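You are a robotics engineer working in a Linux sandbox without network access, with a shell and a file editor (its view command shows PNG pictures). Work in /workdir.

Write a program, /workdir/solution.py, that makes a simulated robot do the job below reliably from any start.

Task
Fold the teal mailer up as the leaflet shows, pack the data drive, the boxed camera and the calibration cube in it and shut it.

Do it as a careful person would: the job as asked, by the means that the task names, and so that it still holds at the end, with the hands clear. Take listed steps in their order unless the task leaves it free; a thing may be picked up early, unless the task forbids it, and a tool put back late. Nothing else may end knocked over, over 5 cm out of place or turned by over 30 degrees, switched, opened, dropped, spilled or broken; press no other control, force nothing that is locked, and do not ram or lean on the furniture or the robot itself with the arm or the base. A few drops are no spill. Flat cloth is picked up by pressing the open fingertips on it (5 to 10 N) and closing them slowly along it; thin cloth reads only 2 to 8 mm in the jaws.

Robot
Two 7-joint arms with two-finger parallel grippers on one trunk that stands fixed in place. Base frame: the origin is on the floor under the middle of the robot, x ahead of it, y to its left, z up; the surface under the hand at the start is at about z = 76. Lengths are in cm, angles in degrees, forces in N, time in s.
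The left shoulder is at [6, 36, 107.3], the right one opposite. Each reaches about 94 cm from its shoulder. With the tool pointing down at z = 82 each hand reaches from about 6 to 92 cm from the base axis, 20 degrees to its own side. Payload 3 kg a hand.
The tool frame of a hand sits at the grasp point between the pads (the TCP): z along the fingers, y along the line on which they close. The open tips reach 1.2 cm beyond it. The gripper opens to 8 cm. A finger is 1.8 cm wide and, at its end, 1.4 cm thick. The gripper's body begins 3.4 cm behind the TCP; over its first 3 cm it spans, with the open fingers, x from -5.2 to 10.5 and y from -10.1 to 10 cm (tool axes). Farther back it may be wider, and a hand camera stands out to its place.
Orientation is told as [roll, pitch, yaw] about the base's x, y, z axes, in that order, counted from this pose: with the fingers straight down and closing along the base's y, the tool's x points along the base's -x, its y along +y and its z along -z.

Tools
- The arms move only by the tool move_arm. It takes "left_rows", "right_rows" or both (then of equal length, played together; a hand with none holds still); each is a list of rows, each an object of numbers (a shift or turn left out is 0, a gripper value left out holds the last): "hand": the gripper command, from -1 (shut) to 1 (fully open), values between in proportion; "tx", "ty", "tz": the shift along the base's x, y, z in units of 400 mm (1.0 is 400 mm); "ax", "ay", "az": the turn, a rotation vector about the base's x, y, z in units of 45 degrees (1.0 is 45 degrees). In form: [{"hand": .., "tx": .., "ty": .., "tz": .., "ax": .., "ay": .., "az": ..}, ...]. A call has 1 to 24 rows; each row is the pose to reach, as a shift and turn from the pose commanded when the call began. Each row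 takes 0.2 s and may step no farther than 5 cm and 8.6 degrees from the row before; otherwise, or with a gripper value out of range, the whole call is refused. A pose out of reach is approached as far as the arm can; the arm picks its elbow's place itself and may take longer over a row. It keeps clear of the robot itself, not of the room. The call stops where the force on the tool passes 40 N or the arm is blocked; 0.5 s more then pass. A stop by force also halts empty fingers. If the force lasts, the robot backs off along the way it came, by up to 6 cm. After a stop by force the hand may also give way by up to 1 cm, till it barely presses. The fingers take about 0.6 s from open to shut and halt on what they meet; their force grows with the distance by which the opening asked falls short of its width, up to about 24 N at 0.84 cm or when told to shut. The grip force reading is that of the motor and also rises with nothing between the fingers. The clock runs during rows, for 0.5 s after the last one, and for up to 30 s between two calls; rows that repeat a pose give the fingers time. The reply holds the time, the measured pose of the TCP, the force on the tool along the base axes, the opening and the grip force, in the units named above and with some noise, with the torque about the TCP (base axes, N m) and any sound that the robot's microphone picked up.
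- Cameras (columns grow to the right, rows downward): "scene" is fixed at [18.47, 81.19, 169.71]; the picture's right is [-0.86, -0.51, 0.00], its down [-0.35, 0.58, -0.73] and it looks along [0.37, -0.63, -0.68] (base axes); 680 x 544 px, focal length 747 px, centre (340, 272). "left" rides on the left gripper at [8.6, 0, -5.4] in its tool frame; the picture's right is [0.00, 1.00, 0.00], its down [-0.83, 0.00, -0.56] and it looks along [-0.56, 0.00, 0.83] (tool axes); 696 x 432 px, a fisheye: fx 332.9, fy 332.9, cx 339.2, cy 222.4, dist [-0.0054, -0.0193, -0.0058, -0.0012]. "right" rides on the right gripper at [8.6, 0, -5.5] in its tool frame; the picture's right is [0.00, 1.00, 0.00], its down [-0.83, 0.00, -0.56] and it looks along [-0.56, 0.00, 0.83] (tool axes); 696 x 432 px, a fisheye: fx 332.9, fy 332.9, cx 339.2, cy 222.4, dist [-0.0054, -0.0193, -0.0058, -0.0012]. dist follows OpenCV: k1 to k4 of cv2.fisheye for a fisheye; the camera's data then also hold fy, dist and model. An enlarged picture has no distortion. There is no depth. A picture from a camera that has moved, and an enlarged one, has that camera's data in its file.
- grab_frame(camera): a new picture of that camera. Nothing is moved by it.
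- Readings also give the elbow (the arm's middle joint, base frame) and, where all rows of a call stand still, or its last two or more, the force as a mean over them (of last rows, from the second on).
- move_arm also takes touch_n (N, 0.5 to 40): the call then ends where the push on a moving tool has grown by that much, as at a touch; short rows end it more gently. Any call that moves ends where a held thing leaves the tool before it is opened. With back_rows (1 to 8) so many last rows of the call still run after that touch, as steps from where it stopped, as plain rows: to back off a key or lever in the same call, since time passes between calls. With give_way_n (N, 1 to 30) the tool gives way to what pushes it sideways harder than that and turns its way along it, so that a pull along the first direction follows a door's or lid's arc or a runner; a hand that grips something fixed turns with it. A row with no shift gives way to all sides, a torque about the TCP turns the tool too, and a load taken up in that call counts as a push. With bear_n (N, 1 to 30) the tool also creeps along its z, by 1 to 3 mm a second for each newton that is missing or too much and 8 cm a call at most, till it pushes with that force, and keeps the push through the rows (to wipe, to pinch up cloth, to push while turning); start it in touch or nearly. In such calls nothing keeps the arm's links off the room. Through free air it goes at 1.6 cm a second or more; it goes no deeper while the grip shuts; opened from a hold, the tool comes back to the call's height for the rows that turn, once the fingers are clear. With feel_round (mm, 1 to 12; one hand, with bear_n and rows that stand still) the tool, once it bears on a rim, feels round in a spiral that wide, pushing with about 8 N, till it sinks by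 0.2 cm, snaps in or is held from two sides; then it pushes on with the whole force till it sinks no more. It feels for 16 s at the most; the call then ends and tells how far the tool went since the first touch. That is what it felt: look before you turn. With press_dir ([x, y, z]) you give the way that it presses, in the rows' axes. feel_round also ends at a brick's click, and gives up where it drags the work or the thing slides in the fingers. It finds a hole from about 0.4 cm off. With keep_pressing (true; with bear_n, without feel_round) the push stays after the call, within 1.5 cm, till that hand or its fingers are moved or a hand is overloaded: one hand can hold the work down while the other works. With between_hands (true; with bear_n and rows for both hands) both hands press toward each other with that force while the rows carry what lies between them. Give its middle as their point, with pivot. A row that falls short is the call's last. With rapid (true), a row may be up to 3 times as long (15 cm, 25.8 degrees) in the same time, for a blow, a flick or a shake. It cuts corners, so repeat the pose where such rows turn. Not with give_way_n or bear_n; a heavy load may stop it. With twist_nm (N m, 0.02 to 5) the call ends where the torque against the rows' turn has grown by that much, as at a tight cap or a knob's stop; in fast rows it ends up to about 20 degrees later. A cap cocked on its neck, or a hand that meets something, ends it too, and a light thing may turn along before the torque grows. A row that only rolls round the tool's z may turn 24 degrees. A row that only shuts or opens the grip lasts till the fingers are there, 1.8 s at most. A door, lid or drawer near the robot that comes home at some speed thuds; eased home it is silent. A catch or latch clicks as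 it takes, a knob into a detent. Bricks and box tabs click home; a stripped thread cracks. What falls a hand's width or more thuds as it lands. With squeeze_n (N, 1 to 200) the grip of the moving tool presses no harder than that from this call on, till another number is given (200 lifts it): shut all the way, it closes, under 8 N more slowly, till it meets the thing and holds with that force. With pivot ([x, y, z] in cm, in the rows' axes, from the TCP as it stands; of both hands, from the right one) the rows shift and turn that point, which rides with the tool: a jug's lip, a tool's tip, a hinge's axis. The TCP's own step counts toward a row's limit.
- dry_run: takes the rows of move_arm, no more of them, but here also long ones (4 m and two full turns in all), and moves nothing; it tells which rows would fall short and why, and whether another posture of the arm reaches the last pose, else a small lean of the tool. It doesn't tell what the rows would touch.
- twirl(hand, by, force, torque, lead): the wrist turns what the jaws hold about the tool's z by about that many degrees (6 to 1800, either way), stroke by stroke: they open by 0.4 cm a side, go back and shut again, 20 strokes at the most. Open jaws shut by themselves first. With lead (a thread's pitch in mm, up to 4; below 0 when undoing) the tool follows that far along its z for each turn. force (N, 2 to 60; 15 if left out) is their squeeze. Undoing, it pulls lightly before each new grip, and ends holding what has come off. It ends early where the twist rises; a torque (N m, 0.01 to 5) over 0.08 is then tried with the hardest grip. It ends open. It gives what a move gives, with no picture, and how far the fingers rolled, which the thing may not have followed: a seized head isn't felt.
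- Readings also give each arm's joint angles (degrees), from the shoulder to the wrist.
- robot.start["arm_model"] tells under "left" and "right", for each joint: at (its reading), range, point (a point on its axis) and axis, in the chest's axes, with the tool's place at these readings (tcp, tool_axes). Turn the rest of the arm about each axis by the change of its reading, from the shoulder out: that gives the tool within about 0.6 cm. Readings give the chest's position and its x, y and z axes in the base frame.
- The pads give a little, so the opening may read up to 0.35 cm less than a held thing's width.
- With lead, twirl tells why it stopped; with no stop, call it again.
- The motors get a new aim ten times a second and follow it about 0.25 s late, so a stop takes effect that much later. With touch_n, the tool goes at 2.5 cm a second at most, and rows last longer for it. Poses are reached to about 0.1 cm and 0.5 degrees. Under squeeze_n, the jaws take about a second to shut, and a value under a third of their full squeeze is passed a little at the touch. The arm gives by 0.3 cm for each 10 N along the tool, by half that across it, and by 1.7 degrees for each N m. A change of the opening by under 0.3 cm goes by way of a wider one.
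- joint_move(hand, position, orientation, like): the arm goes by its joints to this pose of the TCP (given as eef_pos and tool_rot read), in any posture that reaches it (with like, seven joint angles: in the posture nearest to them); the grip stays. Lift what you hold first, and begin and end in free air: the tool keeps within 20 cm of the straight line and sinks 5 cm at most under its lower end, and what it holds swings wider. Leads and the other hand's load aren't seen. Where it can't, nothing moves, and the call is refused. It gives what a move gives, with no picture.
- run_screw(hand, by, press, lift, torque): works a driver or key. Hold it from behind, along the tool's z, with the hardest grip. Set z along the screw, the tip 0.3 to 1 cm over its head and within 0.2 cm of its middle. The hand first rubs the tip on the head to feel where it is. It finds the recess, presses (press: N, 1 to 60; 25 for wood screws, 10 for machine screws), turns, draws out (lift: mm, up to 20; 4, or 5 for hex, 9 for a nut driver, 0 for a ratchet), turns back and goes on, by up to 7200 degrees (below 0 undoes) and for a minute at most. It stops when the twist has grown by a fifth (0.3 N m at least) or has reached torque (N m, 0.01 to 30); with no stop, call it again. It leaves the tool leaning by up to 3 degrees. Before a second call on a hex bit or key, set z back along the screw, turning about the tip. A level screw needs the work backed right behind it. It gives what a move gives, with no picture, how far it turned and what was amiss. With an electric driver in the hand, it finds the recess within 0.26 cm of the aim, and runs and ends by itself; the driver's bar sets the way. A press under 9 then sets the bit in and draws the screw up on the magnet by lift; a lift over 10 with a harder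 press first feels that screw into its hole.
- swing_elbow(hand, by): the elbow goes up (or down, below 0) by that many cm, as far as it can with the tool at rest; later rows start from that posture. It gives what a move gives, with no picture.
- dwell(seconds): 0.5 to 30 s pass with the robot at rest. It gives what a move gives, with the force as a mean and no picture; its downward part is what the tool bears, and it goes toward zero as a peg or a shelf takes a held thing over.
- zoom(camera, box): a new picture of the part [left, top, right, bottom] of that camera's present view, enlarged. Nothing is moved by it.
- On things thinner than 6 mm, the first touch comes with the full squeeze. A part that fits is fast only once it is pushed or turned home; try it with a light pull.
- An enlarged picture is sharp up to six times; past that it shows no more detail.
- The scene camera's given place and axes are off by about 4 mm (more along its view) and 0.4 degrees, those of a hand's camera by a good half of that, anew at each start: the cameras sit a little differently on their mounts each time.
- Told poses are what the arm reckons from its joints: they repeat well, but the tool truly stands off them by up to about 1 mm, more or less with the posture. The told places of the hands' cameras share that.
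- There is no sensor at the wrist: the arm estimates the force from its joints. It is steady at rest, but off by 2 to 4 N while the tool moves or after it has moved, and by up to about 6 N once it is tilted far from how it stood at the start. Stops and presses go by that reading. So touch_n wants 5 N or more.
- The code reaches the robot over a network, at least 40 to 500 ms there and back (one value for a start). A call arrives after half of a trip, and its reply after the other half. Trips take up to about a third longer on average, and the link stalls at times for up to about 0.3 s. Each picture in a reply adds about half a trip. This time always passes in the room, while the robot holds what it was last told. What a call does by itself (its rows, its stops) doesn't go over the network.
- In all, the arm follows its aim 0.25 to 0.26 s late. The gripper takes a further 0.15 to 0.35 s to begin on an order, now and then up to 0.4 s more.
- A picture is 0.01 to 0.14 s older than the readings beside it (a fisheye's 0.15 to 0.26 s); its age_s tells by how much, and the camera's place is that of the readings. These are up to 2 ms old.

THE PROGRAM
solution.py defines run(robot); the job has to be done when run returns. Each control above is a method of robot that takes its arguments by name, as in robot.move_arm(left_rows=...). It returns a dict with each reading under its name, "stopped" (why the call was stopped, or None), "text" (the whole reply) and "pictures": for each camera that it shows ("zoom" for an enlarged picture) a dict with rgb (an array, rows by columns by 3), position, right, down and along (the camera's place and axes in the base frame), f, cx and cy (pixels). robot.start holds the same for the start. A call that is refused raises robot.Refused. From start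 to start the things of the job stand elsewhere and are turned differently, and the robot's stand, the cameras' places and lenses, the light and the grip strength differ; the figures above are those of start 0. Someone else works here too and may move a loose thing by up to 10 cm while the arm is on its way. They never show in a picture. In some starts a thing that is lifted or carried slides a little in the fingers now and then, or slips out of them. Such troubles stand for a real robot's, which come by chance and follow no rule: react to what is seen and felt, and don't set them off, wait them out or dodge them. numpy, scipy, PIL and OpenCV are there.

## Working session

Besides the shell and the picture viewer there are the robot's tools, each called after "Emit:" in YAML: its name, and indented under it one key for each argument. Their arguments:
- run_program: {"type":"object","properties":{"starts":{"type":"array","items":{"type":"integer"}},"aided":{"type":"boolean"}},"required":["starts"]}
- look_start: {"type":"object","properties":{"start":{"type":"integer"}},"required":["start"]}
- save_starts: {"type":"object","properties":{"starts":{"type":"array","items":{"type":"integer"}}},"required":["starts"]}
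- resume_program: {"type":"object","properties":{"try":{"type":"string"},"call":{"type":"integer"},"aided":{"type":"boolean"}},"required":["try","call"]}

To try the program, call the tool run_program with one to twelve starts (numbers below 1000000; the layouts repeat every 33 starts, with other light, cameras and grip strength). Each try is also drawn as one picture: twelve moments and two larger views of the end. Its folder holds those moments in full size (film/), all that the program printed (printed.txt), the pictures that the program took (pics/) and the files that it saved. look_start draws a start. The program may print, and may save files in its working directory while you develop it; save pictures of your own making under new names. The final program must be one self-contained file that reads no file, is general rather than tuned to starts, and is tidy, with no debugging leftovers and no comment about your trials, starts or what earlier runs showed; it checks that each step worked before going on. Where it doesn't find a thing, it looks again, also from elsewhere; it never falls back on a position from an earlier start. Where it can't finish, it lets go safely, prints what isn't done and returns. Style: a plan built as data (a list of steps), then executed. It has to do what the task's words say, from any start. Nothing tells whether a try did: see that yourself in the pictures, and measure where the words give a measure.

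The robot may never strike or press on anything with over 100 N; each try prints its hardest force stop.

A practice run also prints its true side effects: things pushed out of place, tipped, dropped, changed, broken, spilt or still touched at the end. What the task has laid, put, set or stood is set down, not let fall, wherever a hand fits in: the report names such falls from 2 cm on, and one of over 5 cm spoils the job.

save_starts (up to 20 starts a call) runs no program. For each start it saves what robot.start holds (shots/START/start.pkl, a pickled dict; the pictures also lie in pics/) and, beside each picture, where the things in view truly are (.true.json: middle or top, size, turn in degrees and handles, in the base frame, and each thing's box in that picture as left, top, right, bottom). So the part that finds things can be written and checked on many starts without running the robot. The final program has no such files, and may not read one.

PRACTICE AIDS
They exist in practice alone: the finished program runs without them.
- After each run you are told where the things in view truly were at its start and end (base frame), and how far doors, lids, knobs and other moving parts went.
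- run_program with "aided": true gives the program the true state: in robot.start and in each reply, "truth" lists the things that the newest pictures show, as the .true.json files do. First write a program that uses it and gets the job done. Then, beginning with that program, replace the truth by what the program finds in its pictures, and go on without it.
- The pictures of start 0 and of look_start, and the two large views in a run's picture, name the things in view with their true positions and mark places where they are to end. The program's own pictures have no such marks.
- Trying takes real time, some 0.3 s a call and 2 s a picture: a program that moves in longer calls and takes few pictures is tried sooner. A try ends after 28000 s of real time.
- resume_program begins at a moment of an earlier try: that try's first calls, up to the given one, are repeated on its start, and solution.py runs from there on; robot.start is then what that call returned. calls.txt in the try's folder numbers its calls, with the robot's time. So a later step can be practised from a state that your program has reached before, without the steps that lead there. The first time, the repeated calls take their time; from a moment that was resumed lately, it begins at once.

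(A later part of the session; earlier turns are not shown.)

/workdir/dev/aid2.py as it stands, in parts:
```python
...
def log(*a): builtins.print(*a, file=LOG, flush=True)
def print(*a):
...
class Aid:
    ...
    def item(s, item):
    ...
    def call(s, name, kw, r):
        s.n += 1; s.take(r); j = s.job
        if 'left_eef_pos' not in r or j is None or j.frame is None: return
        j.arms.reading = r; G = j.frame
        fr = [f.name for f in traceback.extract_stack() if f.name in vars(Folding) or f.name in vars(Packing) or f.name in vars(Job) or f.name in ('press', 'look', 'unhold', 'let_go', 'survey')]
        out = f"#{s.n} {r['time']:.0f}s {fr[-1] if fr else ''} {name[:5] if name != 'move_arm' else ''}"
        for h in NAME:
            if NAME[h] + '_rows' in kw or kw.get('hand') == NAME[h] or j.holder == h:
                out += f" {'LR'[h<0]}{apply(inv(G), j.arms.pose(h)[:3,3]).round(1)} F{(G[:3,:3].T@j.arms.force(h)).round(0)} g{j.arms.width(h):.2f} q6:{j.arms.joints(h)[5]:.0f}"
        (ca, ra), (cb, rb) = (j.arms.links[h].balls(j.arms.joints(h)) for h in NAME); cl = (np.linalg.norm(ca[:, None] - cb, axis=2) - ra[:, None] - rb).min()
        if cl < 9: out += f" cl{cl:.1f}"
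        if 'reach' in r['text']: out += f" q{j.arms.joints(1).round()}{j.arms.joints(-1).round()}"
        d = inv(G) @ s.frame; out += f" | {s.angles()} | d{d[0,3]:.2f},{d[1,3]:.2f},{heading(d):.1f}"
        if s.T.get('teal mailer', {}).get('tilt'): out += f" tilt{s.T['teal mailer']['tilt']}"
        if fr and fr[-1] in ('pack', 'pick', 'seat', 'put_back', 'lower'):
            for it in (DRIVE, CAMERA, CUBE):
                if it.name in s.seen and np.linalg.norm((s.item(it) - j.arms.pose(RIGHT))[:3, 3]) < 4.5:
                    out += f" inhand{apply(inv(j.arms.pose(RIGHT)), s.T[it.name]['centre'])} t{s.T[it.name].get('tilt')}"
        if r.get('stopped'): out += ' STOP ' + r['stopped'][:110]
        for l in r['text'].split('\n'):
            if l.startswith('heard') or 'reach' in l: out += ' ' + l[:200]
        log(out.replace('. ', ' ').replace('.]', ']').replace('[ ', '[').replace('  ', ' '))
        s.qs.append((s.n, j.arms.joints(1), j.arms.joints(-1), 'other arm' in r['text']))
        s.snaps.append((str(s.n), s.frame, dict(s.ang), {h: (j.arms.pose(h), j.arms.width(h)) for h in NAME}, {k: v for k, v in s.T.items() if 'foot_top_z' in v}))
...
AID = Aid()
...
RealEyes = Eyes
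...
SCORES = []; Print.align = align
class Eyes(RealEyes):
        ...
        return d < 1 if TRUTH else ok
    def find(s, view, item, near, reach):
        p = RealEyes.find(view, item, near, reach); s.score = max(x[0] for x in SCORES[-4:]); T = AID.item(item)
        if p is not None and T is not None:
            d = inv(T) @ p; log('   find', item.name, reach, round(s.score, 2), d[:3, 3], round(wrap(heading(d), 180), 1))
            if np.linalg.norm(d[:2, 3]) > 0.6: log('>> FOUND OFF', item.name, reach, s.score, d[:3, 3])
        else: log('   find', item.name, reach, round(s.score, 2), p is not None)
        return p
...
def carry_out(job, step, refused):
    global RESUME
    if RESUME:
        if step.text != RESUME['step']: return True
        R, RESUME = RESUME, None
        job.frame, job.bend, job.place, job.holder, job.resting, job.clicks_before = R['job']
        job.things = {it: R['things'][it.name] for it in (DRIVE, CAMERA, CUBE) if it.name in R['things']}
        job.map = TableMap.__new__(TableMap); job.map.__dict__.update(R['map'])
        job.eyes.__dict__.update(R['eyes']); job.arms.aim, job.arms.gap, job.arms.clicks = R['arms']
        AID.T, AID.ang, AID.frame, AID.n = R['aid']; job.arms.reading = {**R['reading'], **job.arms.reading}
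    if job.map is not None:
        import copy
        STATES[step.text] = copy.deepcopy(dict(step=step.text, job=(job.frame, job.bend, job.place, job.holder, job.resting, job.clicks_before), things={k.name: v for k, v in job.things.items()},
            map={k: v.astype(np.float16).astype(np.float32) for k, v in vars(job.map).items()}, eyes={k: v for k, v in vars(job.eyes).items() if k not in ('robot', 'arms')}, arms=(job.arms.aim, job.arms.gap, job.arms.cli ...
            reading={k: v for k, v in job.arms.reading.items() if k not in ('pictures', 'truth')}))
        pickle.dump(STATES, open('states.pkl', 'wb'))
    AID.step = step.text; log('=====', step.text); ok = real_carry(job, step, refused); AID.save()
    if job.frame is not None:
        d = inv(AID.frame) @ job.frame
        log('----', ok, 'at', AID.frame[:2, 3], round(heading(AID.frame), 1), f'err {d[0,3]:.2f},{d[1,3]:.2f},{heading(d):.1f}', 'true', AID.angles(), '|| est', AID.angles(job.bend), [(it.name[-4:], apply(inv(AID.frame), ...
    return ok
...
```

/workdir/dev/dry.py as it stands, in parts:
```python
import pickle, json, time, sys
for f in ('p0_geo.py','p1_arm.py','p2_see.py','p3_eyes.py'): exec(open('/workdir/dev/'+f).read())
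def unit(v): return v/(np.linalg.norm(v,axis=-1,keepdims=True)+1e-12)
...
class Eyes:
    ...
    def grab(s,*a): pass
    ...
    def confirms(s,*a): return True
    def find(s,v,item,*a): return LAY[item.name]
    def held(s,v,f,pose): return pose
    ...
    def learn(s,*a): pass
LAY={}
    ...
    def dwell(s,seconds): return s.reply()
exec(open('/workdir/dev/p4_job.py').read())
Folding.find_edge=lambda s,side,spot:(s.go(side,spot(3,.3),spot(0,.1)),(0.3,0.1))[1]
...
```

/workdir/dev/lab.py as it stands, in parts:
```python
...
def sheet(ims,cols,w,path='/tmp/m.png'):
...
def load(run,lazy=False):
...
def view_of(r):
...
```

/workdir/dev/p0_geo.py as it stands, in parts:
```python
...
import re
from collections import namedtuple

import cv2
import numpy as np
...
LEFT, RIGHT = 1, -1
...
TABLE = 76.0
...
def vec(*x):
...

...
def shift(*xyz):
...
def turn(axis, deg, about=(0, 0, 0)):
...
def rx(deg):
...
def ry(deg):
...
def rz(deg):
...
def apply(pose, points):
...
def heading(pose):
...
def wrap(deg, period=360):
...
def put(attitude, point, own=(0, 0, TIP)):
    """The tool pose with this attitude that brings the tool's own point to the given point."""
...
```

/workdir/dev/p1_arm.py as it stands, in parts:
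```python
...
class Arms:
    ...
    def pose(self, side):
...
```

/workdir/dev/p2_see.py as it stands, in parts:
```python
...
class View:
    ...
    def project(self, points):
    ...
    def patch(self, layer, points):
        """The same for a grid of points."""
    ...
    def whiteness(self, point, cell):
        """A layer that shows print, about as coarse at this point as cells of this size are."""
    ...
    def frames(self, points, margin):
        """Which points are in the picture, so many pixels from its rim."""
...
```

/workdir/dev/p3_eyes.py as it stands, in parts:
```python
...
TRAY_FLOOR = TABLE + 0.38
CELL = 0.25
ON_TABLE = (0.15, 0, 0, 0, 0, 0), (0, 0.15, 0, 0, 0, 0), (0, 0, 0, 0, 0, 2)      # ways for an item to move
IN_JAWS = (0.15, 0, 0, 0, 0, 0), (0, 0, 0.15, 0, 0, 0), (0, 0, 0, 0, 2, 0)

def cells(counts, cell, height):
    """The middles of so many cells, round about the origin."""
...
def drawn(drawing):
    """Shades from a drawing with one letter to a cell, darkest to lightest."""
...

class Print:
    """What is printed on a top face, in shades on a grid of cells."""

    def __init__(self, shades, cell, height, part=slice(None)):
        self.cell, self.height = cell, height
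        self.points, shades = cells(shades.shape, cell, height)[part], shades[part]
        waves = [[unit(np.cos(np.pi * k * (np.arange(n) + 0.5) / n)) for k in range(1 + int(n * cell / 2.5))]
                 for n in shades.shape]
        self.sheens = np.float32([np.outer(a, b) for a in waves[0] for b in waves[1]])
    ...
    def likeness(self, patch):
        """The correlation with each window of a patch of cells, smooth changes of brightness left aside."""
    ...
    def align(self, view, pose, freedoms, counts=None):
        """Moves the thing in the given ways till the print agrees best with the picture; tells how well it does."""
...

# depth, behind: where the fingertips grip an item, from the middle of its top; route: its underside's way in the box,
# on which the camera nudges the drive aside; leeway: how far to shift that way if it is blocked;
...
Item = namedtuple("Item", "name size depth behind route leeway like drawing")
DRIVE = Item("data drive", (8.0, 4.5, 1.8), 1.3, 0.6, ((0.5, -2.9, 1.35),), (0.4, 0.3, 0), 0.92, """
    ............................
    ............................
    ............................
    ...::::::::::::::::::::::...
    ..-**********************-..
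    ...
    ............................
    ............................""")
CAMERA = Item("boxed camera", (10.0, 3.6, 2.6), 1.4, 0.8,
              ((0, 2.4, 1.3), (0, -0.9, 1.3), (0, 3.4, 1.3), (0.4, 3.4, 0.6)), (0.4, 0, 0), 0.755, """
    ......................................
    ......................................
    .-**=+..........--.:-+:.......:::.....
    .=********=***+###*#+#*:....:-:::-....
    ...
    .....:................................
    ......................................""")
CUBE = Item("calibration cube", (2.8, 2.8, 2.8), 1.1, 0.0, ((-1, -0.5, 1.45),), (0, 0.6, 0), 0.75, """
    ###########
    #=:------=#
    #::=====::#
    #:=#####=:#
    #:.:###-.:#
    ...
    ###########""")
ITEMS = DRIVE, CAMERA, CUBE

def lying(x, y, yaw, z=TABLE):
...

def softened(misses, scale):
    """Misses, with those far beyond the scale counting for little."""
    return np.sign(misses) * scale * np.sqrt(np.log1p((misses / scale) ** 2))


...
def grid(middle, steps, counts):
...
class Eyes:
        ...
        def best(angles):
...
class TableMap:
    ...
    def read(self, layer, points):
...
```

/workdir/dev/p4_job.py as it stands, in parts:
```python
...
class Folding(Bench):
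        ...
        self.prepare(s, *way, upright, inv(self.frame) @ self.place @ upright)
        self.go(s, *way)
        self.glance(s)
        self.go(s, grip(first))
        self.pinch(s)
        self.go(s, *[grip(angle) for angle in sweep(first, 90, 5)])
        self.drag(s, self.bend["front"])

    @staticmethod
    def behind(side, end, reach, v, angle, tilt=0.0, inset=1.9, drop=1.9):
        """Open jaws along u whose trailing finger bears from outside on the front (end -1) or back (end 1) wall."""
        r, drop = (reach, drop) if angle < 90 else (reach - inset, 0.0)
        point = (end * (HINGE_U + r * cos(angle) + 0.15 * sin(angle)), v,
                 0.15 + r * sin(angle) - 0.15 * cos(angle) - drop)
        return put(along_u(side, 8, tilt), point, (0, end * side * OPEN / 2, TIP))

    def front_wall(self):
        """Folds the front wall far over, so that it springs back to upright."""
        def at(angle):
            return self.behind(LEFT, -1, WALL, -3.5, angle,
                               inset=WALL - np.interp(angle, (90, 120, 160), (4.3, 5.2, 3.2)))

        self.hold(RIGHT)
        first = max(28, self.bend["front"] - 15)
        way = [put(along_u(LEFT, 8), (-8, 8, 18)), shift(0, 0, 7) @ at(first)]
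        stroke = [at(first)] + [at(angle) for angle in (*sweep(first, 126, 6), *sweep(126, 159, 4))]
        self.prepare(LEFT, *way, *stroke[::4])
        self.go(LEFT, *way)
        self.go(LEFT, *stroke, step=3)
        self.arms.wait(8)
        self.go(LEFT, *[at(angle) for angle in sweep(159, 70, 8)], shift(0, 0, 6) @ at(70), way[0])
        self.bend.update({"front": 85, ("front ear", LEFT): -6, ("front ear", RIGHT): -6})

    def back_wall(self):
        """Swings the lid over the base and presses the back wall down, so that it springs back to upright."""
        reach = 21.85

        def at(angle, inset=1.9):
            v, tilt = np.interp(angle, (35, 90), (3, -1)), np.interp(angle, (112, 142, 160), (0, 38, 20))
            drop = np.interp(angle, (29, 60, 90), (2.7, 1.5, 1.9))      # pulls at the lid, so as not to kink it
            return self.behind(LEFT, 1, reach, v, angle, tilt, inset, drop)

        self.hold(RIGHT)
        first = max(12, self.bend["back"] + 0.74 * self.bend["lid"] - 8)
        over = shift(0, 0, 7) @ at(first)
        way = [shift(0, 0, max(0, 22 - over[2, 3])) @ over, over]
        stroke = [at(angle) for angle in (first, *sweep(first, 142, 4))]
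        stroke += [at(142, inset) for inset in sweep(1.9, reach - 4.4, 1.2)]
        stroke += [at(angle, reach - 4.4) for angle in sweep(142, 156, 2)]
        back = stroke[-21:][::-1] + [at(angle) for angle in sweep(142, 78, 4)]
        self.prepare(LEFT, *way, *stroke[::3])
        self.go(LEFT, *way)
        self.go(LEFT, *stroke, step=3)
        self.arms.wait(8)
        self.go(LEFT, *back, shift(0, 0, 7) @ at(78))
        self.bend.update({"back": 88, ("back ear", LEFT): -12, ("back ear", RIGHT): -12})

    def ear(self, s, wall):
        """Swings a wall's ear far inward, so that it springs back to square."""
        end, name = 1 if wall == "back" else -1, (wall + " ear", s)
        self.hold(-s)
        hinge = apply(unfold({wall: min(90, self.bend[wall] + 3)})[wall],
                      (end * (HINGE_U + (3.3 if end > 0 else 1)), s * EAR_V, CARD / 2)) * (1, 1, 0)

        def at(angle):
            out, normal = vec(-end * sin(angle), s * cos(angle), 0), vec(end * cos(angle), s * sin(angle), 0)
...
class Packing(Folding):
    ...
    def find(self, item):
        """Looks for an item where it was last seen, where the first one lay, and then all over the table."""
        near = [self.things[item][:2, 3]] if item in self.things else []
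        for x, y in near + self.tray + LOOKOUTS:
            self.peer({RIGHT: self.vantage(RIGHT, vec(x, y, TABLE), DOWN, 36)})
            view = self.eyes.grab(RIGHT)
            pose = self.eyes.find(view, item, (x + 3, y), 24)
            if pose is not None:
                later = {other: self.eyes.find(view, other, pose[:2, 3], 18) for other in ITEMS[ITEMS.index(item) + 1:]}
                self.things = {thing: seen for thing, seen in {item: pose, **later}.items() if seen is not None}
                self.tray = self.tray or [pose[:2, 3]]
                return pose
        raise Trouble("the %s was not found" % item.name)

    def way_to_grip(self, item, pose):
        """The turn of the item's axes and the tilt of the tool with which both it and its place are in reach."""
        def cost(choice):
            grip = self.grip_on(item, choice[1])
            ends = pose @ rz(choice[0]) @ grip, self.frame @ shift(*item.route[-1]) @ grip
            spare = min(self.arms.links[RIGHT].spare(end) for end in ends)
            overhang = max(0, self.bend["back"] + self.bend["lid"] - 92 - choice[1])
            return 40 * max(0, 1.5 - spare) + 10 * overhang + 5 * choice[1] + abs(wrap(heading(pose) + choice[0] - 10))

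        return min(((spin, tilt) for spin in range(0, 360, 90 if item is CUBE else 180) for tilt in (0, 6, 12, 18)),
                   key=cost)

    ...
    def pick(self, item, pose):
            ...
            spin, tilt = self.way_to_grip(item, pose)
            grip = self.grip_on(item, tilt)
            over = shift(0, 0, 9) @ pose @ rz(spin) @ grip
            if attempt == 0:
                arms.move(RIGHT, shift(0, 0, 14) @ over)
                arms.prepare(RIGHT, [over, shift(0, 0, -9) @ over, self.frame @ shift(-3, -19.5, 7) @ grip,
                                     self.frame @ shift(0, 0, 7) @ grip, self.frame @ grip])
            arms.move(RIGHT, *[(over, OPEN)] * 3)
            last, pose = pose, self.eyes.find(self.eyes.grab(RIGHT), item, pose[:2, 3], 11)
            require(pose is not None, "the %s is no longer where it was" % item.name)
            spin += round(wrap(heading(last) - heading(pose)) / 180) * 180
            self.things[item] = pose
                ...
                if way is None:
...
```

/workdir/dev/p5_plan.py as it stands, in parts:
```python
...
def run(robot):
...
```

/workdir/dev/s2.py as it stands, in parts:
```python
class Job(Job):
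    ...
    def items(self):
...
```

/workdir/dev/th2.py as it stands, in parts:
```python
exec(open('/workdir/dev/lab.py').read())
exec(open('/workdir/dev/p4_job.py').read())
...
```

```bash
cd /workdir/dev; export OMP_NUM_THREADS=1; cat > /tmp/hv2.py <<'E'
exec(open('/workdir/dev/lab.py').read())
from multiprocessing import Pool
def one(run):
    out=[]
    try: D=load(run)
    except Exception as e: return out
    for i,r in enumerate(D):
        if 'boxed' not in r['step'] or not (r['by'][-1]=='find' or r['by'][-1]=='pick' and D[i-1]['by'][-1]=='find'): continue
        it=CAMERA; t=r['things'][it.name]; v=view_of(r)
        face=Print(drawn(it.drawing),CELL,it.size[2]); best=[]
        for spin in (0,180): best.append(face.align(v,lying(*t['centre'][:2],t['yaw']+spin,t['centre'][2]-1.3),ON_TABLE))
        l,p=max(best,key=lambda x:x[0]); layer=v.whiteness(apply(p,(0,0,2.6)),CELL)
        out.append((run[-11:],r['by'][-1],l,v.patch(layer,apply(p,face.points))))
    return out
runs=sorted(glob.glob('/workdir/runs/06[5-7]_*')+glob.glob('/workdir/runs/073_*'))
with Pool(2) as p: R=sum(p.map(one,runs),[])
pickle.dump(R,open('/tmp/patches.pkl','wb')); R.sort(key=lambda r:r[2]); ims=[]
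for r in R[:15]+R[-5:]+[('t','',1,drawn(CAMERA.drawing)/3.+3.5)]:
    im=cv2.resize(np.uint8(np.clip((r[3].T[::-1]-3.1)*100,0,255)),None,fx=10,fy=10,interpolation=cv2.INTER_NEAREST); im=cv2.cvtColor(im,cv2.COLOR_GRAY2BGR); cv2.putText(im,f'{r[0][-7:]} {r[1]} {r[2]:.2f}',(4,14),0,.5,(0,255,0)); ims.append(im)
sheet(ims,3,380)
E
python /tmp/hv2.py
```

```text
(no output)
```

View /tmp/m.png

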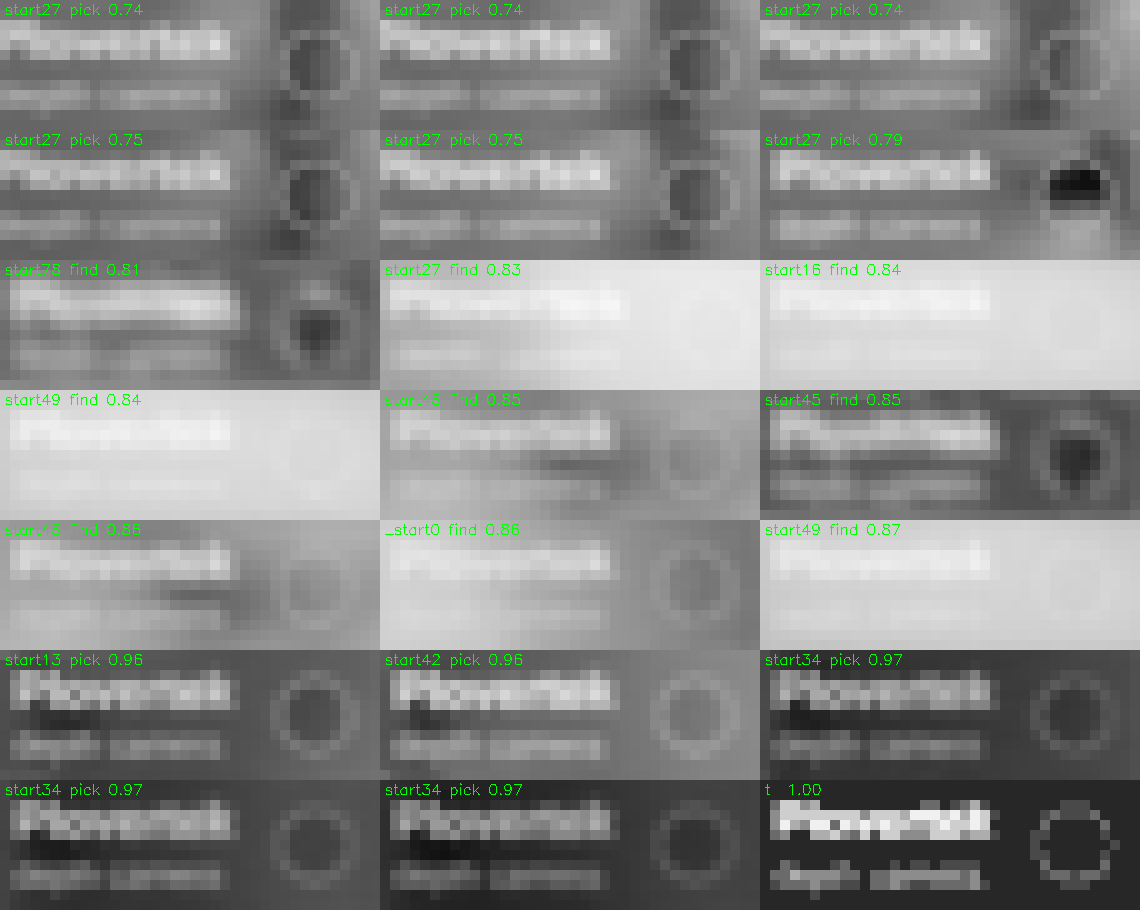

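```bash
cd /workdir/dev; export OMP_NUM_THREADS=1; cat > /tmp/hv3.py <<'E'
exec(open('/workdir/dev/lab.py').read())
from multiprocessing import Pool
FREE=ON_TABLE+((0,0,0.2,0,0,0),(0,0,0,4,0,0),(0,0,0,0,4,0))
def one(run):
    out=[]
    try: D=load(run)
    except Exception as e: return out
    for i,r in enumerate(D):
        if r['by'][-1]!='pick' or D[i-1]['by'][-1]!='find': continue
        it=[it for it in ITEMS if it.name in r['step']][0]; t=r['things'][it.name]; v=view_of(r)
        if it is CUBE: continue
        face=Print(drawn(it.drawing),CELL,it.size[2]); 
        p=Eyes.find(v,it._replace(like=0.5),vec(*t['centre'][:2]),5); l=face.align(v,p,ON_TABLE)[0]
        t0=time.time(); eye=v.pose[:3,3]; top=apply(p,(0,0,it.size[2])); up=(eye-top)/(eye-top)[2]
        l2,p2=max((face.align(v,shift(*up*(TABLE+0.9-p[2,3]))@p@turn((0,1,0),a,vec(0,0,it.size[2])),FREE) for a in (-10,10)),key=lambda x:x[0])
        c=apply(p2,(0,0,it.size[2]/2))-t['centre']; c0=apply(p,(0,0,it.size[2]/2))-t['centre']
        out.append((it.name[-4:],run[-11:],round(l,2),round(l2,2),'flat',c0,'free',c,round(math.degrees(math.acos(min(1,p2[2,2])))),(p2[2,:2]*57).round(),'true',t.get('tilt'),round(time.time()-t0,2)))
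    return out
runs=sorted(glob.glob('/workdir/runs/06[6-7]_*')+glob.glob('/workdir/runs/073_*'))
with Pool(2) as p: R=sum(p.map(one,runs),[])
for k in ('mera','rive'):
    X=[r for r in R if r[0]==k and not r[-2]]; print(k,len(X),'gain',np.percentile([r[3]-r[2] for r in X],[0,50,90,100]),'tilt',np.percentile([r[8] for r in X],[50,90,100]),'z',np.percentile([r[7][2] for r in X],[0,50,100]))
for r in R:
    if r[-2] or r[8]>4: print(*r)
E
python /tmp/hv3.py
```

```text
mera 23 gain [-0.01  0.    0.    0.01] tilt [2.  2.8 3. ] z [0.13 0.23 0.46]
rive 21 gain [-0.01  0.    0.    0.  ] tilt [2. 2. 2.] z [0.24 0.32 0.35]
rive 066_start34 0.95 0.99 flat [ 0.36  0.14 -0.62] free [-0.05  0.16  0.01] 9 [9. 1.] true 8 0.58
mera 073_start27 0.74 0.83 flat [-0.01  0.23 -0.52] free [-0.05  0.05  0.06] 12 [-8.  8.] true 12 0.42
mera 073_start27 0.75 0.84 flat [ 0.93  0.12 -0.52] free [ 0.37  0.05 -0.42] 13 [-11.   6.] true 12 0.79
mera 073_start27 0.75 0.84 flat [ 0.09  0.25 -0.52] free [-0.07  0.09  0.16] 11 [-7.  8.] true 12 0.59
mera 073_start27 0.73 0.83 flat [ 0.1   0.24 -0.52] free [-0.02  0.07  0.06] 11 [-8.  8.] true 12 0.53
mera 073_start27 0.75 0.84 flat [ 0.09  0.26 -0.52] free [-0.04  0.08  0.08] 11 [-8.  8.] true 12 0.62
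```

```bash
cd /workdir/dev; export OMP_NUM_THREADS=1; cat > /tmp/cb.py <<'E'
exec(open('/workdir/dev/lab.py').read())
ims=[]
for run in ('073_start27','073_start12','073_start21','073_start22','067_start45','067_start48'):
    D=load(run)
    for r in [r for r in D if r['by'][-1]=='pick' and 'drive' in r['step']][:1]+[r for r in D if r['by'][-1]=='pick' and 'cube' in r['step']][1:2]:
        v=view_of(r); c,w=v.project(np.array(r['things']['calibration cube']['centre'])); c=int(c); w=int(w); k=60 if 'drive' in r['step'] else 100
        im=cv2.imread(r['path'])[max(0,w-k):w+k,max(0,c-k):c+k]; ims.append(im)
sheet(ims,6,240)
E
python /tmp/cb.py
```

```text
(no output)
```

View /tmp/m.png

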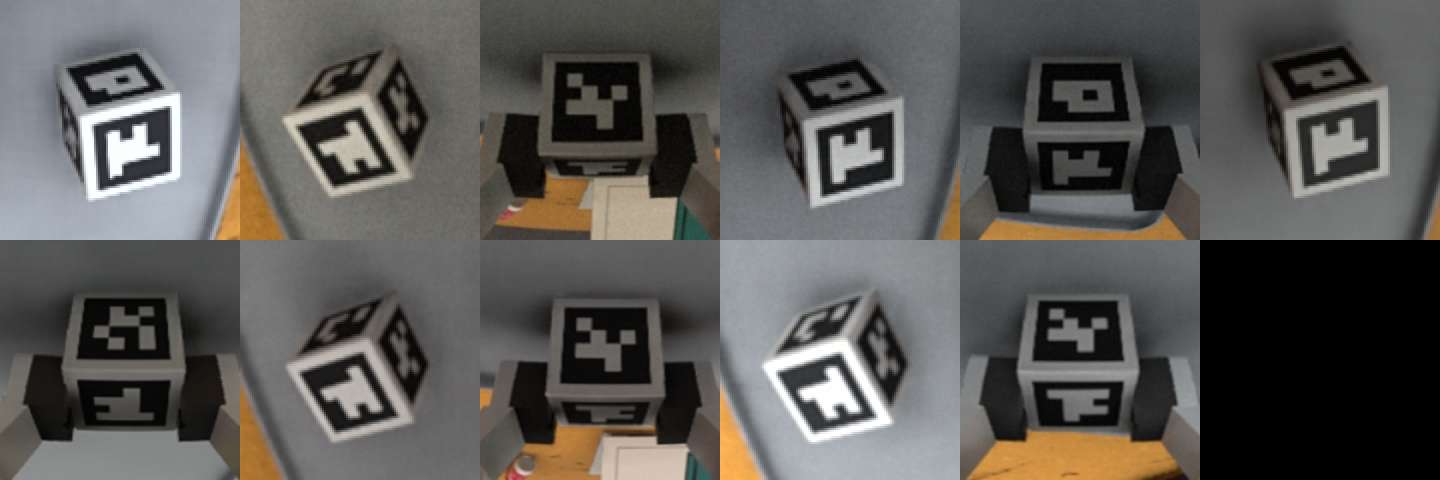

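```bash
cd /workdir/dev; export OMP_NUM_THREADS=1; cat > /tmp/cb2.py <<'E'
exec(open('/workdir/dev/lab.py').read())
from multiprocessing import Pool
def face(bits,blur=0.12):
    m=np.ones((8,8)); m[1:7,1:7]=0; m[2:6,2:6]=bits; im=np.kron(m,np.ones((35,35)))*0.8+0.12
    im=np.pad(im,40,constant_values=0.5); im=np.log(cv2.GaussianBlur(im,(0,0),blur*100)*255+20); im=cv2.GaussianBlur(im,(0,0),10)
    k=(180+(np.arange(11)-5)*25); return im[np.ix_(k,k)]
rng=np.random.default_rng(0)
B=[b for b in (rng.random((400,4,4))<0.47) if 6<=b.sum()<=10]
mean=np.mean([face(b) for b in B],0); mean=(mean+mean.T)/2; mean=(mean+mean[::-1]+mean[:,::-1]+mean[::-1,::-1])/4
G=np.round((mean-mean.min())/np.ptp(mean)*6).astype(int); txt='\n'.join(''.join('.:-=+*#'[x] for x in row) for row in G); print(txt)
P=Print(drawn(txt),CELL,2.8); P0=Print(drawn(CUBE.drawing),CELL,2.8)
for bl in (0.04,0.12,0.2): print(bl,np.percentile([P.likeness(face(b,bl)).item() for b in B],[0,10,50,90]),np.percentile([max(P0.likeness(np.rot90(face(b,bl),k)).item() for k in range(4)) for b in B],[0,10,50,90]))
def scores(view,F,near,reach,true):
    layer=view.whiteness(vec(*near,TABLE),CELL); area=cells(tuple(np.add(F.shades.shape,2*round(reach/CELL))),CELL,2.8); T=Fa=0; w=None
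    for yaw in range(0,90 if F is P else 360,5):
        pose=lying(*near,yaw,TRAY_FLOOR); L=F.likeness(view.patch(layer,apply(pose,area))); xy=apply(pose,cells(L.shape,CELL,0))[...,:2]; far=np.linalg.norm(xy-true,axis=-1)>1.0
        T=max(T,L[~far].max() if (~far).any() else 0)
        if L[far].max()>Fa: Fa=L[far].max(); w=(xy[far][L[far].argmax()]-true).round()
    return T,Fa,w
def one(run):
    out=[]
    try: D=load(run)
    except Exception as e: return out
    for i,r in enumerate(D):
        if 'cube' not in r['step']: continue
        kind='high' if r['by'][-1]=='find' else 'hover' if r['by'][-1]=='pick' and D[i-1]['by'][-1]=='find' else 'box' if r['by'][-1]=='look' else None
        if not kind: continue
        t=vec(*r['things']['calibration cube']['centre'][:2]); v=view_of(r); near=t+(3,0) if kind!='box' else r['frame'][:2,3]
        out.append((kind,run[-7:],*scores(v,P,near,{'high':24,'hover':11,'box':8}[kind],t),*scores(v,P0,near,{'high':24,'hover':11,'box':8}[kind],t)))
    return out
runs=sorted(glob.glob('/workdir/runs/06[6-7]_*')+glob.glob('/workdir/runs/073_*'))
with Pool(2) as p: R=sum(p.map(one,runs),[])
for k in ('high','hover','box'):
    X=[r for r in R if r[0]==k]; print(k,len(X),*[np.percentile([r[c] for r in X],[0,10,50,90,100]) for c in (2,3,5,6)]); print([(r[1],round(float(r[3]),2),r[4].tolist()) for r in sorted(X,key=lambda r:-r[3])[:4]])
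E
python /tmp/cb2.py
```

```text
###########
#+=======+#
#=.:::::.=#
#=:-===-:=#
#=:==+==:=#
#=:=+++=:=#
#=:==+==:=#
#=:-===-:=#
#=.:::::.=#
#+=======+#
###########
0.04 [0.79 0.83 0.86 0.89] [0.62 0.7  0.78 0.84]
0.12 [0.75 0.81 0.86 0.89] [0.56 0.65 0.74 0.81]
0.2 [0.68 0.77 0.84 0.89] [0.47 0.58 0.68 0.76]
high 24 [0.   0.64 0.73 0.76 0.79] [0.67 0.67 0.71 0.77 0.82] [0.16 0.45 0.87 0.93 0.94] [0.55 0.57 0.6  0.67 0.69]
[('start45', 0.82, [-3.0, -1.0]), ('start78', 0.8, [-3.0, -1.0]), ('start78', 0.77, [-1.0, -20.0]), ('start45', 0.75, [-1.0, -20.0])]
hover 20 [0.69 0.71 0.75 0.77 0.78] [0.62 0.64 0.65 0.72 0.72] [0.86 0.87 0.94 0.98 0.99] [0.5  0.52 0.54 0.57 0.57]
[('start39', 0.72, [9.0, -9.0]), ('start48', 0.72, [11.0, -2.0]), ('start39', 0.72, [9.0, -10.0]), ('start48', 0.7, [10.0, -3.0])]
box 40 [0.5  0.54 0.61 0.69 0.73] [0.63 0.66 0.71 0.75 0.78] [0.72 0.76 0.81 0.87 0.88] [0.57 0.6  0.62 0.66 0.71]
[('start78', 0.78, [-4.0, -6.0]), ('start42', 0.77, [-4.0, -6.0]), ('start49', 0.77, [6.0, 7.0]), ('start34', 0.76, [-4.0, -6.0])]
```

```bash
cd /workdir/dev; export OMP_NUM_THREADS=1; cat > /tmp/cb3.py <<'E'
exec(open('/workdir/dev/lab.py').read())
import collections
C=collections.Counter(); ims=[]
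for run in sorted(glob.glob('/workdir/runs/06[5-7]_*')+glob.glob('/workdir/runs/073_*')):
    try: D=load(run)
    except Exception: continue
    for r in [r for r in D if r['by'][-1]=='pick' and 'cube' in r['step']][:2]:
        v=view_of(r); t=r['things']['calibration cube']; P=shift(*t['centre'])@rz(t['yaw']); g=v.rgb.mean(2)
        for name,R in [('top',np.eye(4))]+[(f's{k}',rz(k)@rx(90)) for k in (0,90,180,270)]:
            F=P@R; n=F[:3,2]; e=unit(v.pose[:3,3]-apply(F,(0,0,1.4)))
            if n@e<0.5: continue
            best=None
            for dx in np.arange(-.25,.26,.05):
                for dy in np.arange(-.25,.26,.05):
                    m=v.patch(g,apply(F,cells((8,8),0.35,1.4)+(dx,dy,0))); ring=np.ones((8,8),bool); ring[1:7,1:7]=0; blk=~ring; blk[2:6,2:6]=0
                    s=m[ring].mean()-m[blk].mean()
                    if best is None or s>best[0]: best=s,m,(m[ring].mean()+m[blk].mean())/2
            bits=(best[1][2:6,2:6]>best[2]).T[::-1]; C[name,' '.join(''.join('.#'[int(b)] for b in row) for row in bits)]+=1
for k,n in sorted(C.items()): print(k,n)
try:
    for dn in [d for d in dir(cv2.aruco) if d.startswith('DICT_4X4_1000') or 'APRILTAG_16h5' in d]:
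        d=cv2.aruco.getPredefinedDictionary(getattr(cv2.aruco,dn))
        for (name,code),n in sorted(C.items()):
            if n>1: print(dn,name,d.identify(np.uint8([[c=='#' for c in row] for row in code.split()]),0.0))
except Exception as e: print(e)
E
python /tmp/cb3.py
```

```text
('s0', '#.#. #..# .##. #.#.') 2
('s180', '.#.. .### #.#. ...#') 15
('s270', '..#. ...# #..# #.##') 12
('s90', '###. #.## #### ....') 3
('top', '#### ###. #### ##..') 1
('top', '#### .##. .### .#..') 53
('top', '.##. .### .### .#..') 1
DICT_4X4_1000 s0 (False, -1, 1733392702)
DICT_4X4_1000 s180 (False, -1, 1733392702)
DICT_4X4_1000 s270 (False, -1, 1733392702)
DICT_4X4_1000 s90 (False, -1, 1733392702)
DICT_4X4_1000 top (False, -1, 1733392702)
DICT_APRILTAG_16h5 s0 (False, -1, 1733392702)
DICT_APRILTAG_16h5 s180 (False, -1, 1733392702)
DICT_APRILTAG_16h5 s270 (False, -1, 1733392702)
DICT_APRILTAG_16h5 s90 (False, -1, 1733392702)
DICT_APRILTAG_16h5 top (False, -1, 1733392702)
```

```bash
cd /workdir/dev; export OMP_NUM_THREADS=1; python - <<'E'
s=open('p3_eyes.py').read()
def rep(a,b,n=1):
    global s
    assert s.count(a)==n,(s.count(a),a); s=s.replace(a,b)
rep('''IN_JAWS = (''','''ANY_WAY = ON_TABLE + ((0, 0, 0.2, 0, 0, 0), (0, 0, 0, 4, 0, 0), (0, 0, 0, 0, 4, 0))
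IN_JAWS = (''')
rep('''class Print:''','''def marker(code):
    """The shades of one of the cube's faces: the given squares in a black ring in a white one."""
    squares = np.kron(np.pad(np.pad(drawn(code) / 6, 1), 1, constant_values=1), np.ones((7, 7)))
    return ndimage.gaussian_filter(np.log(ndimage.gaussian_filter(squares, 1.5) + 0.25), 2)[3::5, 3::5]


class Print:''')
a=s.index("# depth, behind: where"); b=s.index('DRIVE = Item(')
s=s[:a]+'''@dataclass(eq=False)
class Item:
    name: str
    size: tuple
    depth: float        # how far below its top, and
    behind: float       # how far behind its middle the fingertips grip it
    route: tuple        # its underside's way in the box, on which the camera nudges the drive aside
    leeway: tuple       # how far to shift that way if it is blocked
    period: int         # the turn after which it has the same shape
    like: float         # the correlation that its print has with a picture of it at the least
    faces: list         # the shades of its top, then of the faces that may come up if it rolls over


'''+s[b:]
rep('(0.4, 0.3, 0), 0.92, """','(0.4, 0.3, 0), 180, 0.92, [drawn("""')
rep('''    ............................""")
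CAMERA''','''    ............................""")])
CAMERA''')
rep('(0.4, 0, 0), 0.755, """','(0.4, 0, 0), 180, 0.755, [drawn("""')
a=s.index('    ......................................""")\nCUBE'); b=s.index('ITEMS = DRIVE')
s=s[:a]+'''    ......................................""")])
CUBE = Item("calibration cube", (2.8, 2.8, 2.8), 1.1, 0.0, ((-1, -0.5, 1.45),), (0, 0.6, 0), 90, 0.75, [
    marker(code) for code in ("#### .##. .### .#..", "#.#. #..# .##. #.#.", "###. #.## #### ....",
                              ".#.. .### #.#. ...#", "..#. ...# #..# #.##")])
'''+s[b:]
a=s.index('    @staticmethod\n    def find('); b=s.index('    @staticmethod\n    def learn(')
s=s[:a]+'''    @staticmethod
    def match(view, item, shades, near, reach):
        """How like this face the best spot within reach of a point is, and the pose of the item's underside there."""
        layer, face = view.whiteness(vec(*near, TABLE), CELL), Print(shades, CELL, item.size[2])
        area, matches = cells(tuple(np.add(shades.shape, 2 * round(reach / CELL))), CELL, face.height), []
        for yaw in range(0, 360, 5):
            pose = lying(*near, yaw, TRAY_FLOOR)
            likeness = face.likeness(view.patch(layer, apply(pose, area)))
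            best = np.unravel_index(likeness.argmax(), likeness.shape)
            matches.append((likeness[best], pose @ shift(*(np.multiply(best, CELL) - reach), 0)))
        poses = []
        for _, pose in sorted(matches, key=score, reverse=True)[:4]:
            if view.read(view.wood, apply(pose, grid((0, 0, 0), np.add(item.size, 2) / 2, (1, 1, 0)))).mean() > 0.6:
                pose[2, 3] = TABLE
            poses.append(face.align(view, pose, ON_TABLE))
        return max(poses, key=score)

    def find(self, view, item, near, reach, rolled=False):
        """The item's pose, if it is seen within reach of this point; with rolled, its other faces count too."""
        for number, shades in enumerate(item.faces if rolled else item.faces[:1]):
            likeness, pose = self.match(view, item, shades, near, reach)
            if likeness > item.like + 0.07 * (number > 0):
                return pose
        return None

    def close_up(self, view, item, last):
        """The pose by which to grip an item that was just seen about here; it may lie aslant on the tray's rim."""
        likeness, pose, shades = max([(*self.match(view, item, shades, last[:2, 3], 11), shades)
                                      for shades in item.faces], key=score)
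        face, top = Print(shades, CELL, item.size[2]), vec(0, 0, item.size[2])
        sight = view.pose[:3, 3] - apply(pose, top)
        raised = shift(*sight / sight[2] * (TABLE + 0.9 - pose[2, 3])) @ pose
        better, aslant = max([face.align(view, raised @ turn(way, sign, top), ANY_WAY)
                              for way in ((18, 0, 0), (0, 10, 0)) for sign in (-1, 1)], key=score)
        if better > likeness + 0.025:
            pitch = 0 if item is CUBE else np.clip(-math.degrees(aslant[2, 0]), -12, 12)
            likeness, pose = better, put(rz(heading(aslant)) @ ry(pitch), apply(aslant, top / 2), top / 2)
        return pose if likeness > item.like - 0.08 * (np.linalg.norm((pose - last)[:2, 3]) < 1.5) else None

    @staticmethod
    def gripped(view, item, pose):
        """Whether the item is between the jaws in about this pose."""
        for shades in item.faces:
            part = view.frames(apply(pose, cells(shades.shape, CELL, item.size[2])), 8).all(1)
            likeness, seen = Print(shades, CELL, item.size[2], part).align(view, pose, ON_TABLE, (3, 3, 0))
            if likeness > 0.5 and np.linalg.norm((seen - pose)[:3, 3]) < 1:
                return True
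        return False

'''+s[b:]
rep('''def softened(''','''def score(match):
    return match[0]


def softened(''')
open('p3_eyes.py','w').write(s)
s=open('p0_geo.py').read()
rep('from collections import namedtuple\n','from collections import namedtuple\nfrom dataclasses import dataclass\n')
open('p0_geo.py','w').write(s)
s=open('p4_job.py').read()
rep('pose = self.eyes.find(view, item, (x + 3, y), 24)','pose = self.eyes.find(view, item, (x + 3, y), 24, rolled=True)')
rep('''        return min(((spin, tilt) for spin in range(0, 360, 90 if item is CUBE else 180) for tilt in (0, 6, 12, 18)),
                   key=cost)''','''        return min(((spin, tilt) for spin in range(0, 360, item.period) for tilt in (0, 6, 12, 18)), key=cost)''')
rep('self.eyes.find(self.eyes.grab(RIGHT), item, pose[:2, 3], 11)','self.eyes.close_up(self.eyes.grab(RIGHT), item, pose)')
rep('/ 180) * 180','/ item.period) * item.period')
open('p4_job.py','w').write(s)
s=open('aid2.py').read()
rep('''    def find(s, view, item, near, reach):
        p = RealEyes.find(view, item, near, reach); s.score = max(x[0] for x in SCORES[-4:]); T = AID.item(item)
''','''    def close_up(s, view, item, last):
        p = RealEyes.close_up(s, view, item, last); s.score = max(x[0] for x in SCORES[-8:]); return s.report(p, item, 11)
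    def find(s, view, item, near, reach, rolled=False):
        p = RealEyes.find(s, view, item, near, reach, rolled); s.score = max(x[0] for x in SCORES[-4:]); return s.report(p, item, reach)
    def report(s, p, item, reach):
        T = AID.item(item)
''')
rep("d[:3, 3], round(wrap(heading(d), 180), 1))","d[:3, 3], round(wrap(heading(d), 180), 1), 'pitch', round(-p[2, 0] * 57), AID.T[item.name].get('tilt'))")
rep("for it in (DRIVE, CAMERA, CUBE) if it in job.things and AID.item(it) is not None]","for it in (DRIVE, CAMERA, CUBE) if job.things and AID.item(it) is not None]")
rep("('press', 'look', 'unhold', 'let_go', 'survey')","('press', 'look', 'unhold', 'let_go', 'survey', 'slide')")
open('aid2.py','w').write(s)
s=open('dry.py').read()
rep("    def find(s,v,item,*a): return LAY[item.name]","    def find(s,v,item,*a,**k): return LAY[item.name]\n    close_up=find")
open('dry.py','w').write(s)
E
cat > /tmp/cb4.py <<'E'
exec(open('/workdir/dev/lab.py').read())
from multiprocessing import Pool
E=Eyes(None,None)
def one(run):
    out=[]
    try: D=load(run)
    except Exception as e: return out
    for i,r in enumerate(D):
        if 'cube' not in r['step']: continue
        kind='high' if r['by'][-1]=='find' else 'hover' if r['by'][-1]=='pick' and D[i-1]['by'][-1]=='find' else 'box' if r['by'][-1]=='look' else None
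        if not kind: continue
        t=vec(*r['things']['calibration cube']['centre'][:2]); v=view_of(r); near=t+(3,0) if kind!='box' else r['frame'][:2,3]; reach={'high':24,'hover':11,'box':8}[kind]
        l,p=E.match(v,CUBE,CUBE.faces[0],near,reach); e=np.linalg.norm(p[:2,3]-t)
        tl=0
        if kind=='hover': q=E.close_up(v,CUBE,p); tl=np.linalg.norm((q-p)[:3,3])
        o=[E.match(v,CUBE,f,near,reach) for f in CUBE.faces[1:]] if kind!='box' else []
        out.append((kind,run[-7:],l,e,max([0]+[a for a,b in o if np.linalg.norm(b[:2,3]-t)>1]),max([0]+[a for a,b in o if np.linalg.norm(b[:2,3]-t)<1]),tl))
    D=[r for r in D if 'boxed' in r['step'] and r['by'][-1]=='look']
    for r in D: out.append(('absent',run[-7:],E.match(view_of(r),CUBE,CUBE.faces[0],r['frame'][:2,3],8)[0],0,0,0,0))
    return out
runs=sorted(glob.glob('/workdir/runs/06[6-7]_*')+glob.glob('/workdir/runs/073_*'))
with Pool(2) as p: R=sum(p.map(one,runs),[])
for k in ('high','hover','box','absent'):
    X=[r for r in R if r[0]==k]; print(k,len(X),*[np.percentile([r[c] for r in X],[0,10,50,90,100]) for c in (2,3,4,5,6)],sep='\n   ')
E
python /tmp/cb4.py
```

```text
high
   24
   [0.67 0.74 0.96 0.98 0.98]
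   [ 0.04  0.05  0.13  2.9  19.85]
   [0.71 0.72 0.74 0.77 0.89]
   [0.   0.   0.9  0.91 0.92]
   [0. 0. 0. 0. 0.]
hover
   20
   [0.96 0.97 0.98 0.98 0.98]
   [0.04 0.05 0.09 0.26 0.37]
   [0.67 0.68 0.7  0.73 0.76]
   [0.89 0.9  0.9  0.91 0.91]
   [0. 0. 0. 0. 0.]
box
   40
   [0.84 0.87 0.91 0.93 0.94]
   [0.02 0.04 0.1  0.23 0.29]
   [0. 0. 0. 0. 0.]
   [0. 0. 0. 0. 0.]
   [0. 0. 0. 0. 0.]
absent
   56
   [0.58 0.61 0.67 0.73 0.76]
   [0. 0. 0. 0. 0.]
   [0. 0. 0. 0. 0.]
   [0. 0. 0. 0. 0.]
   [0. 0. 0. 0. 0.]
```

```bash
cd /workdir/dev; export OMP_NUM_THREADS=1; python - <<'E'
exec(open('/workdir/dev/lab.py').read())
P=Print(CUBE.faces[0],CELL,2.8)
print([round(max(P.likeness(np.rot90(f,k)).item() for k in range(4)),2) for f in CUBE.faces])
E
sed -i 's/(0, 0.6, 0), 90, 0.75, \[/(0, 0.6, 0), 90, 0.81, [/' p3_eyes.py; grep -n "90, 0.81" p3_eyes.py; sed -n '/^class Packing/,/def seat/p' p4_job.py
```

```text
[1.0, 0.84, 0.91, 0.82, 0.7]
111:CUBE = Item("calibration cube", (2.8, 2.8, 2.8), 1.1, 0.0, ((-1, -0.5, 1.45),), (0, 0.6, 0), 90, 0.81, [
class Packing(Folding):
    """From the tray into the box."""

    def find(self, item):
        """Looks for an item where it was last seen, where the first one lay, and then all over the table."""
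        near = [self.things[item][:2, 3]] if item in self.things else []
        for x, y in near + self.tray + LOOKOUTS:
            self.peer({RIGHT: self.vantage(RIGHT, vec(x, y, TABLE), DOWN, 36)})
            view = self.eyes.grab(RIGHT)
            pose = self.eyes.find(view, item, (x + 3, y), 24, rolled=True)
            if pose is not None:
                later = {other: self.eyes.find(view, other, pose[:2, 3], 18) for other in ITEMS[ITEMS.index(item) + 1:]}
                self.things = {thing: seen for thing, seen in {item: pose, **later}.items() if seen is not None}
                self.tray = self.tray or [pose[:2, 3]]
                return pose
        raise Trouble("the %s was not found" % item.name)

    def way_to_grip(self, item, pose):
        """The turn of the item's axes and the tilt of the tool with which both it and its place are in reach."""
        def cost(choice):
            grip = self.grip_on(item, choice[1])
            ends = pose @ rz(choice[0]) @ grip, self.frame @ shift(*item.route[-1]) @ grip
            spare = min(self.arms.links[RIGHT].spare(end) for end in ends)
            overhang = max(0, self.bend["back"] + self.bend["lid"] - 92 - choice[1])
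            return 40 * max(0, 1.5 - spare) + 10 * overhang + 5 * choice[1] + abs(wrap(heading(pose) + choice[0] - 10))

        return min(((spin, tilt) for spin in range(0, 360, item.period) for tilt in (0, 6, 12, 18)), key=cost)

    @staticmethod
    def grip_on(item, tilt):
        """The tool's pose in the axes of the item, whose origin is the middle of its underside."""
        return put(along_v(RIGHT, 0, -tilt), (-item.behind, 0, item.size[2] - item.depth))

    def holds(self, item):
        return abs(self.arms.width(RIGHT) - item.size[1]) < 0.45

    def clearance(self, item, points):
        """How far each set of points is, at the least, from the box, its lid and the items that wait."""
        blocks = [(self.frame, (11.9, 19.4, 6.15)), (self.frame @ shift(6.2, 0, 0), (1.5, 26.2, 22))]
        blocks += [(pose, other.size) for other, pose in self.things.items() if other is not item]
        return np.min([(abs(apply(inv(pose), points)) - np.multiply(size, (0.5, 0.5, 1))).max(-1).min(-1)
                       for pose, size in blocks], 0)

    def way_out(self, item, pose, tool):
        """The shift of the item that gives the open hand room, or None if it has room or would gain none."""
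        fingers = apply(tool, grid((0, 0, TIP), (HALF_PAD, (item.size[1] / 2 + 2.6) / 4, 0), (1, 4, 0)))
        hand = np.vstack([fingers, apply(tool, grid((2.65, 0, -3.4), (1.96, 2, 0), (4, 5, 0)))])
        rim = apply(pose, grid((0, 0, 0), np.divide(item.size, 8), (4, 4, 0)))
        snagged = self.snag is not None and np.linalg.norm((self.snag - pose)[:2, 3]) < 1
        if self.clearance(item, hand) > 0 and not snagged:
            return None
        ways = grid((0, 0, 0), (0.5, 0.5, 0), (18, 18, 0))[:, None]
        floor = self.map.amid if pose[2, 3] > TABLE + 0.1 else np.minimum(self.map.room, self.map.inward)
        length = np.linalg.norm(ways[:, 0], axis=1)
        lack = np.maximum(0, 1 - self.clearance(item, hand + ways))
        lack += np.maximum(0, 1.2 - self.map.read(floor, np.vstack([fingers, rim]) + ways).min(1)) / 2
        for k in (0.25, 0.5, 0.75, 1):
            lack += np.maximum(0, min(0.5, self.clearance(item, rim)) - self.clearance(item, rim + k * ways))
        best = (10 * lack + length + 99 * (snagged & (length < 1.5))).argmin()
        return ways[best, 0, :2] if length[best] else None

    def pick(self, item, pose):
        """Grips the item; tells the tool's pose in the item's axes, and how its top looks from there."""
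        arms = self.arms
        for attempt in range(6):
            spin, tilt = self.way_to_grip(item, pose)
            grip = self.grip_on(item, tilt)
            over = shift(0, 0, 9) @ pose @ rz(spin) @ grip
            if attempt == 0:
                arms.move(RIGHT, shift(0, 0, 14) @ over)
                arms.prepare(RIGHT, [over, shift(0, 0, -9) @ over, self.frame @ shift(-3, -19.5, 7) @ grip,
                                     self.frame @ shift(0, 0, 7) @ grip, self.frame @ grip])
            arms.move(RIGHT, *[(over, OPEN)] * 3)
            last, pose = pose, self.eyes.close_up(self.eyes.grab(RIGHT), item, pose)
            require(pose is not None, "the %s is no longer where it was" % item.name)
            spin += round(wrap(heading(last) - heading(pose)) / item.period) * item.period
            self.things[item] = pose
            goal = pose @ rz(spin) @ grip
            if np.linalg.norm((pose - last)[:3, 3]) < 1.5:
                way = self.way_out(item, pose, goal) if attempt < 4 else None
                if way is None:
                    break
                top = pose @ rz(spin) @ put(along_v(RIGHT, 0, -tilt), (0, 0, item.size[2] + HALF_PAD * sin(tilt)))
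                self.slide(RIGHT, top, way)
                pose, self.snag = shift(*way, 0) @ pose, None
        arms.move(RIGHT, (shift(0, 0, 3.2) @ goal, item.size[1] + 1.6))
        self.snag = pose if arms.touch(RIGHT, goal, 9, 0.5) else None
        require(self.snag is None, "a finger met something beside the " + item.name)
        arms.jaws(RIGHT, 0)
        view, pose = self.eyes.grab(RIGHT), arms.pose(RIGHT) @ inv(grip)
        require(self.holds(item) and self.eyes.gripped(view, item, pose @ rz(-spin)),
                "the jaws did not close on the middle of the " + item.name)
        return grip, self.eyes.learn(view, item, pose)

    def seat(self, item, grip, face):
```

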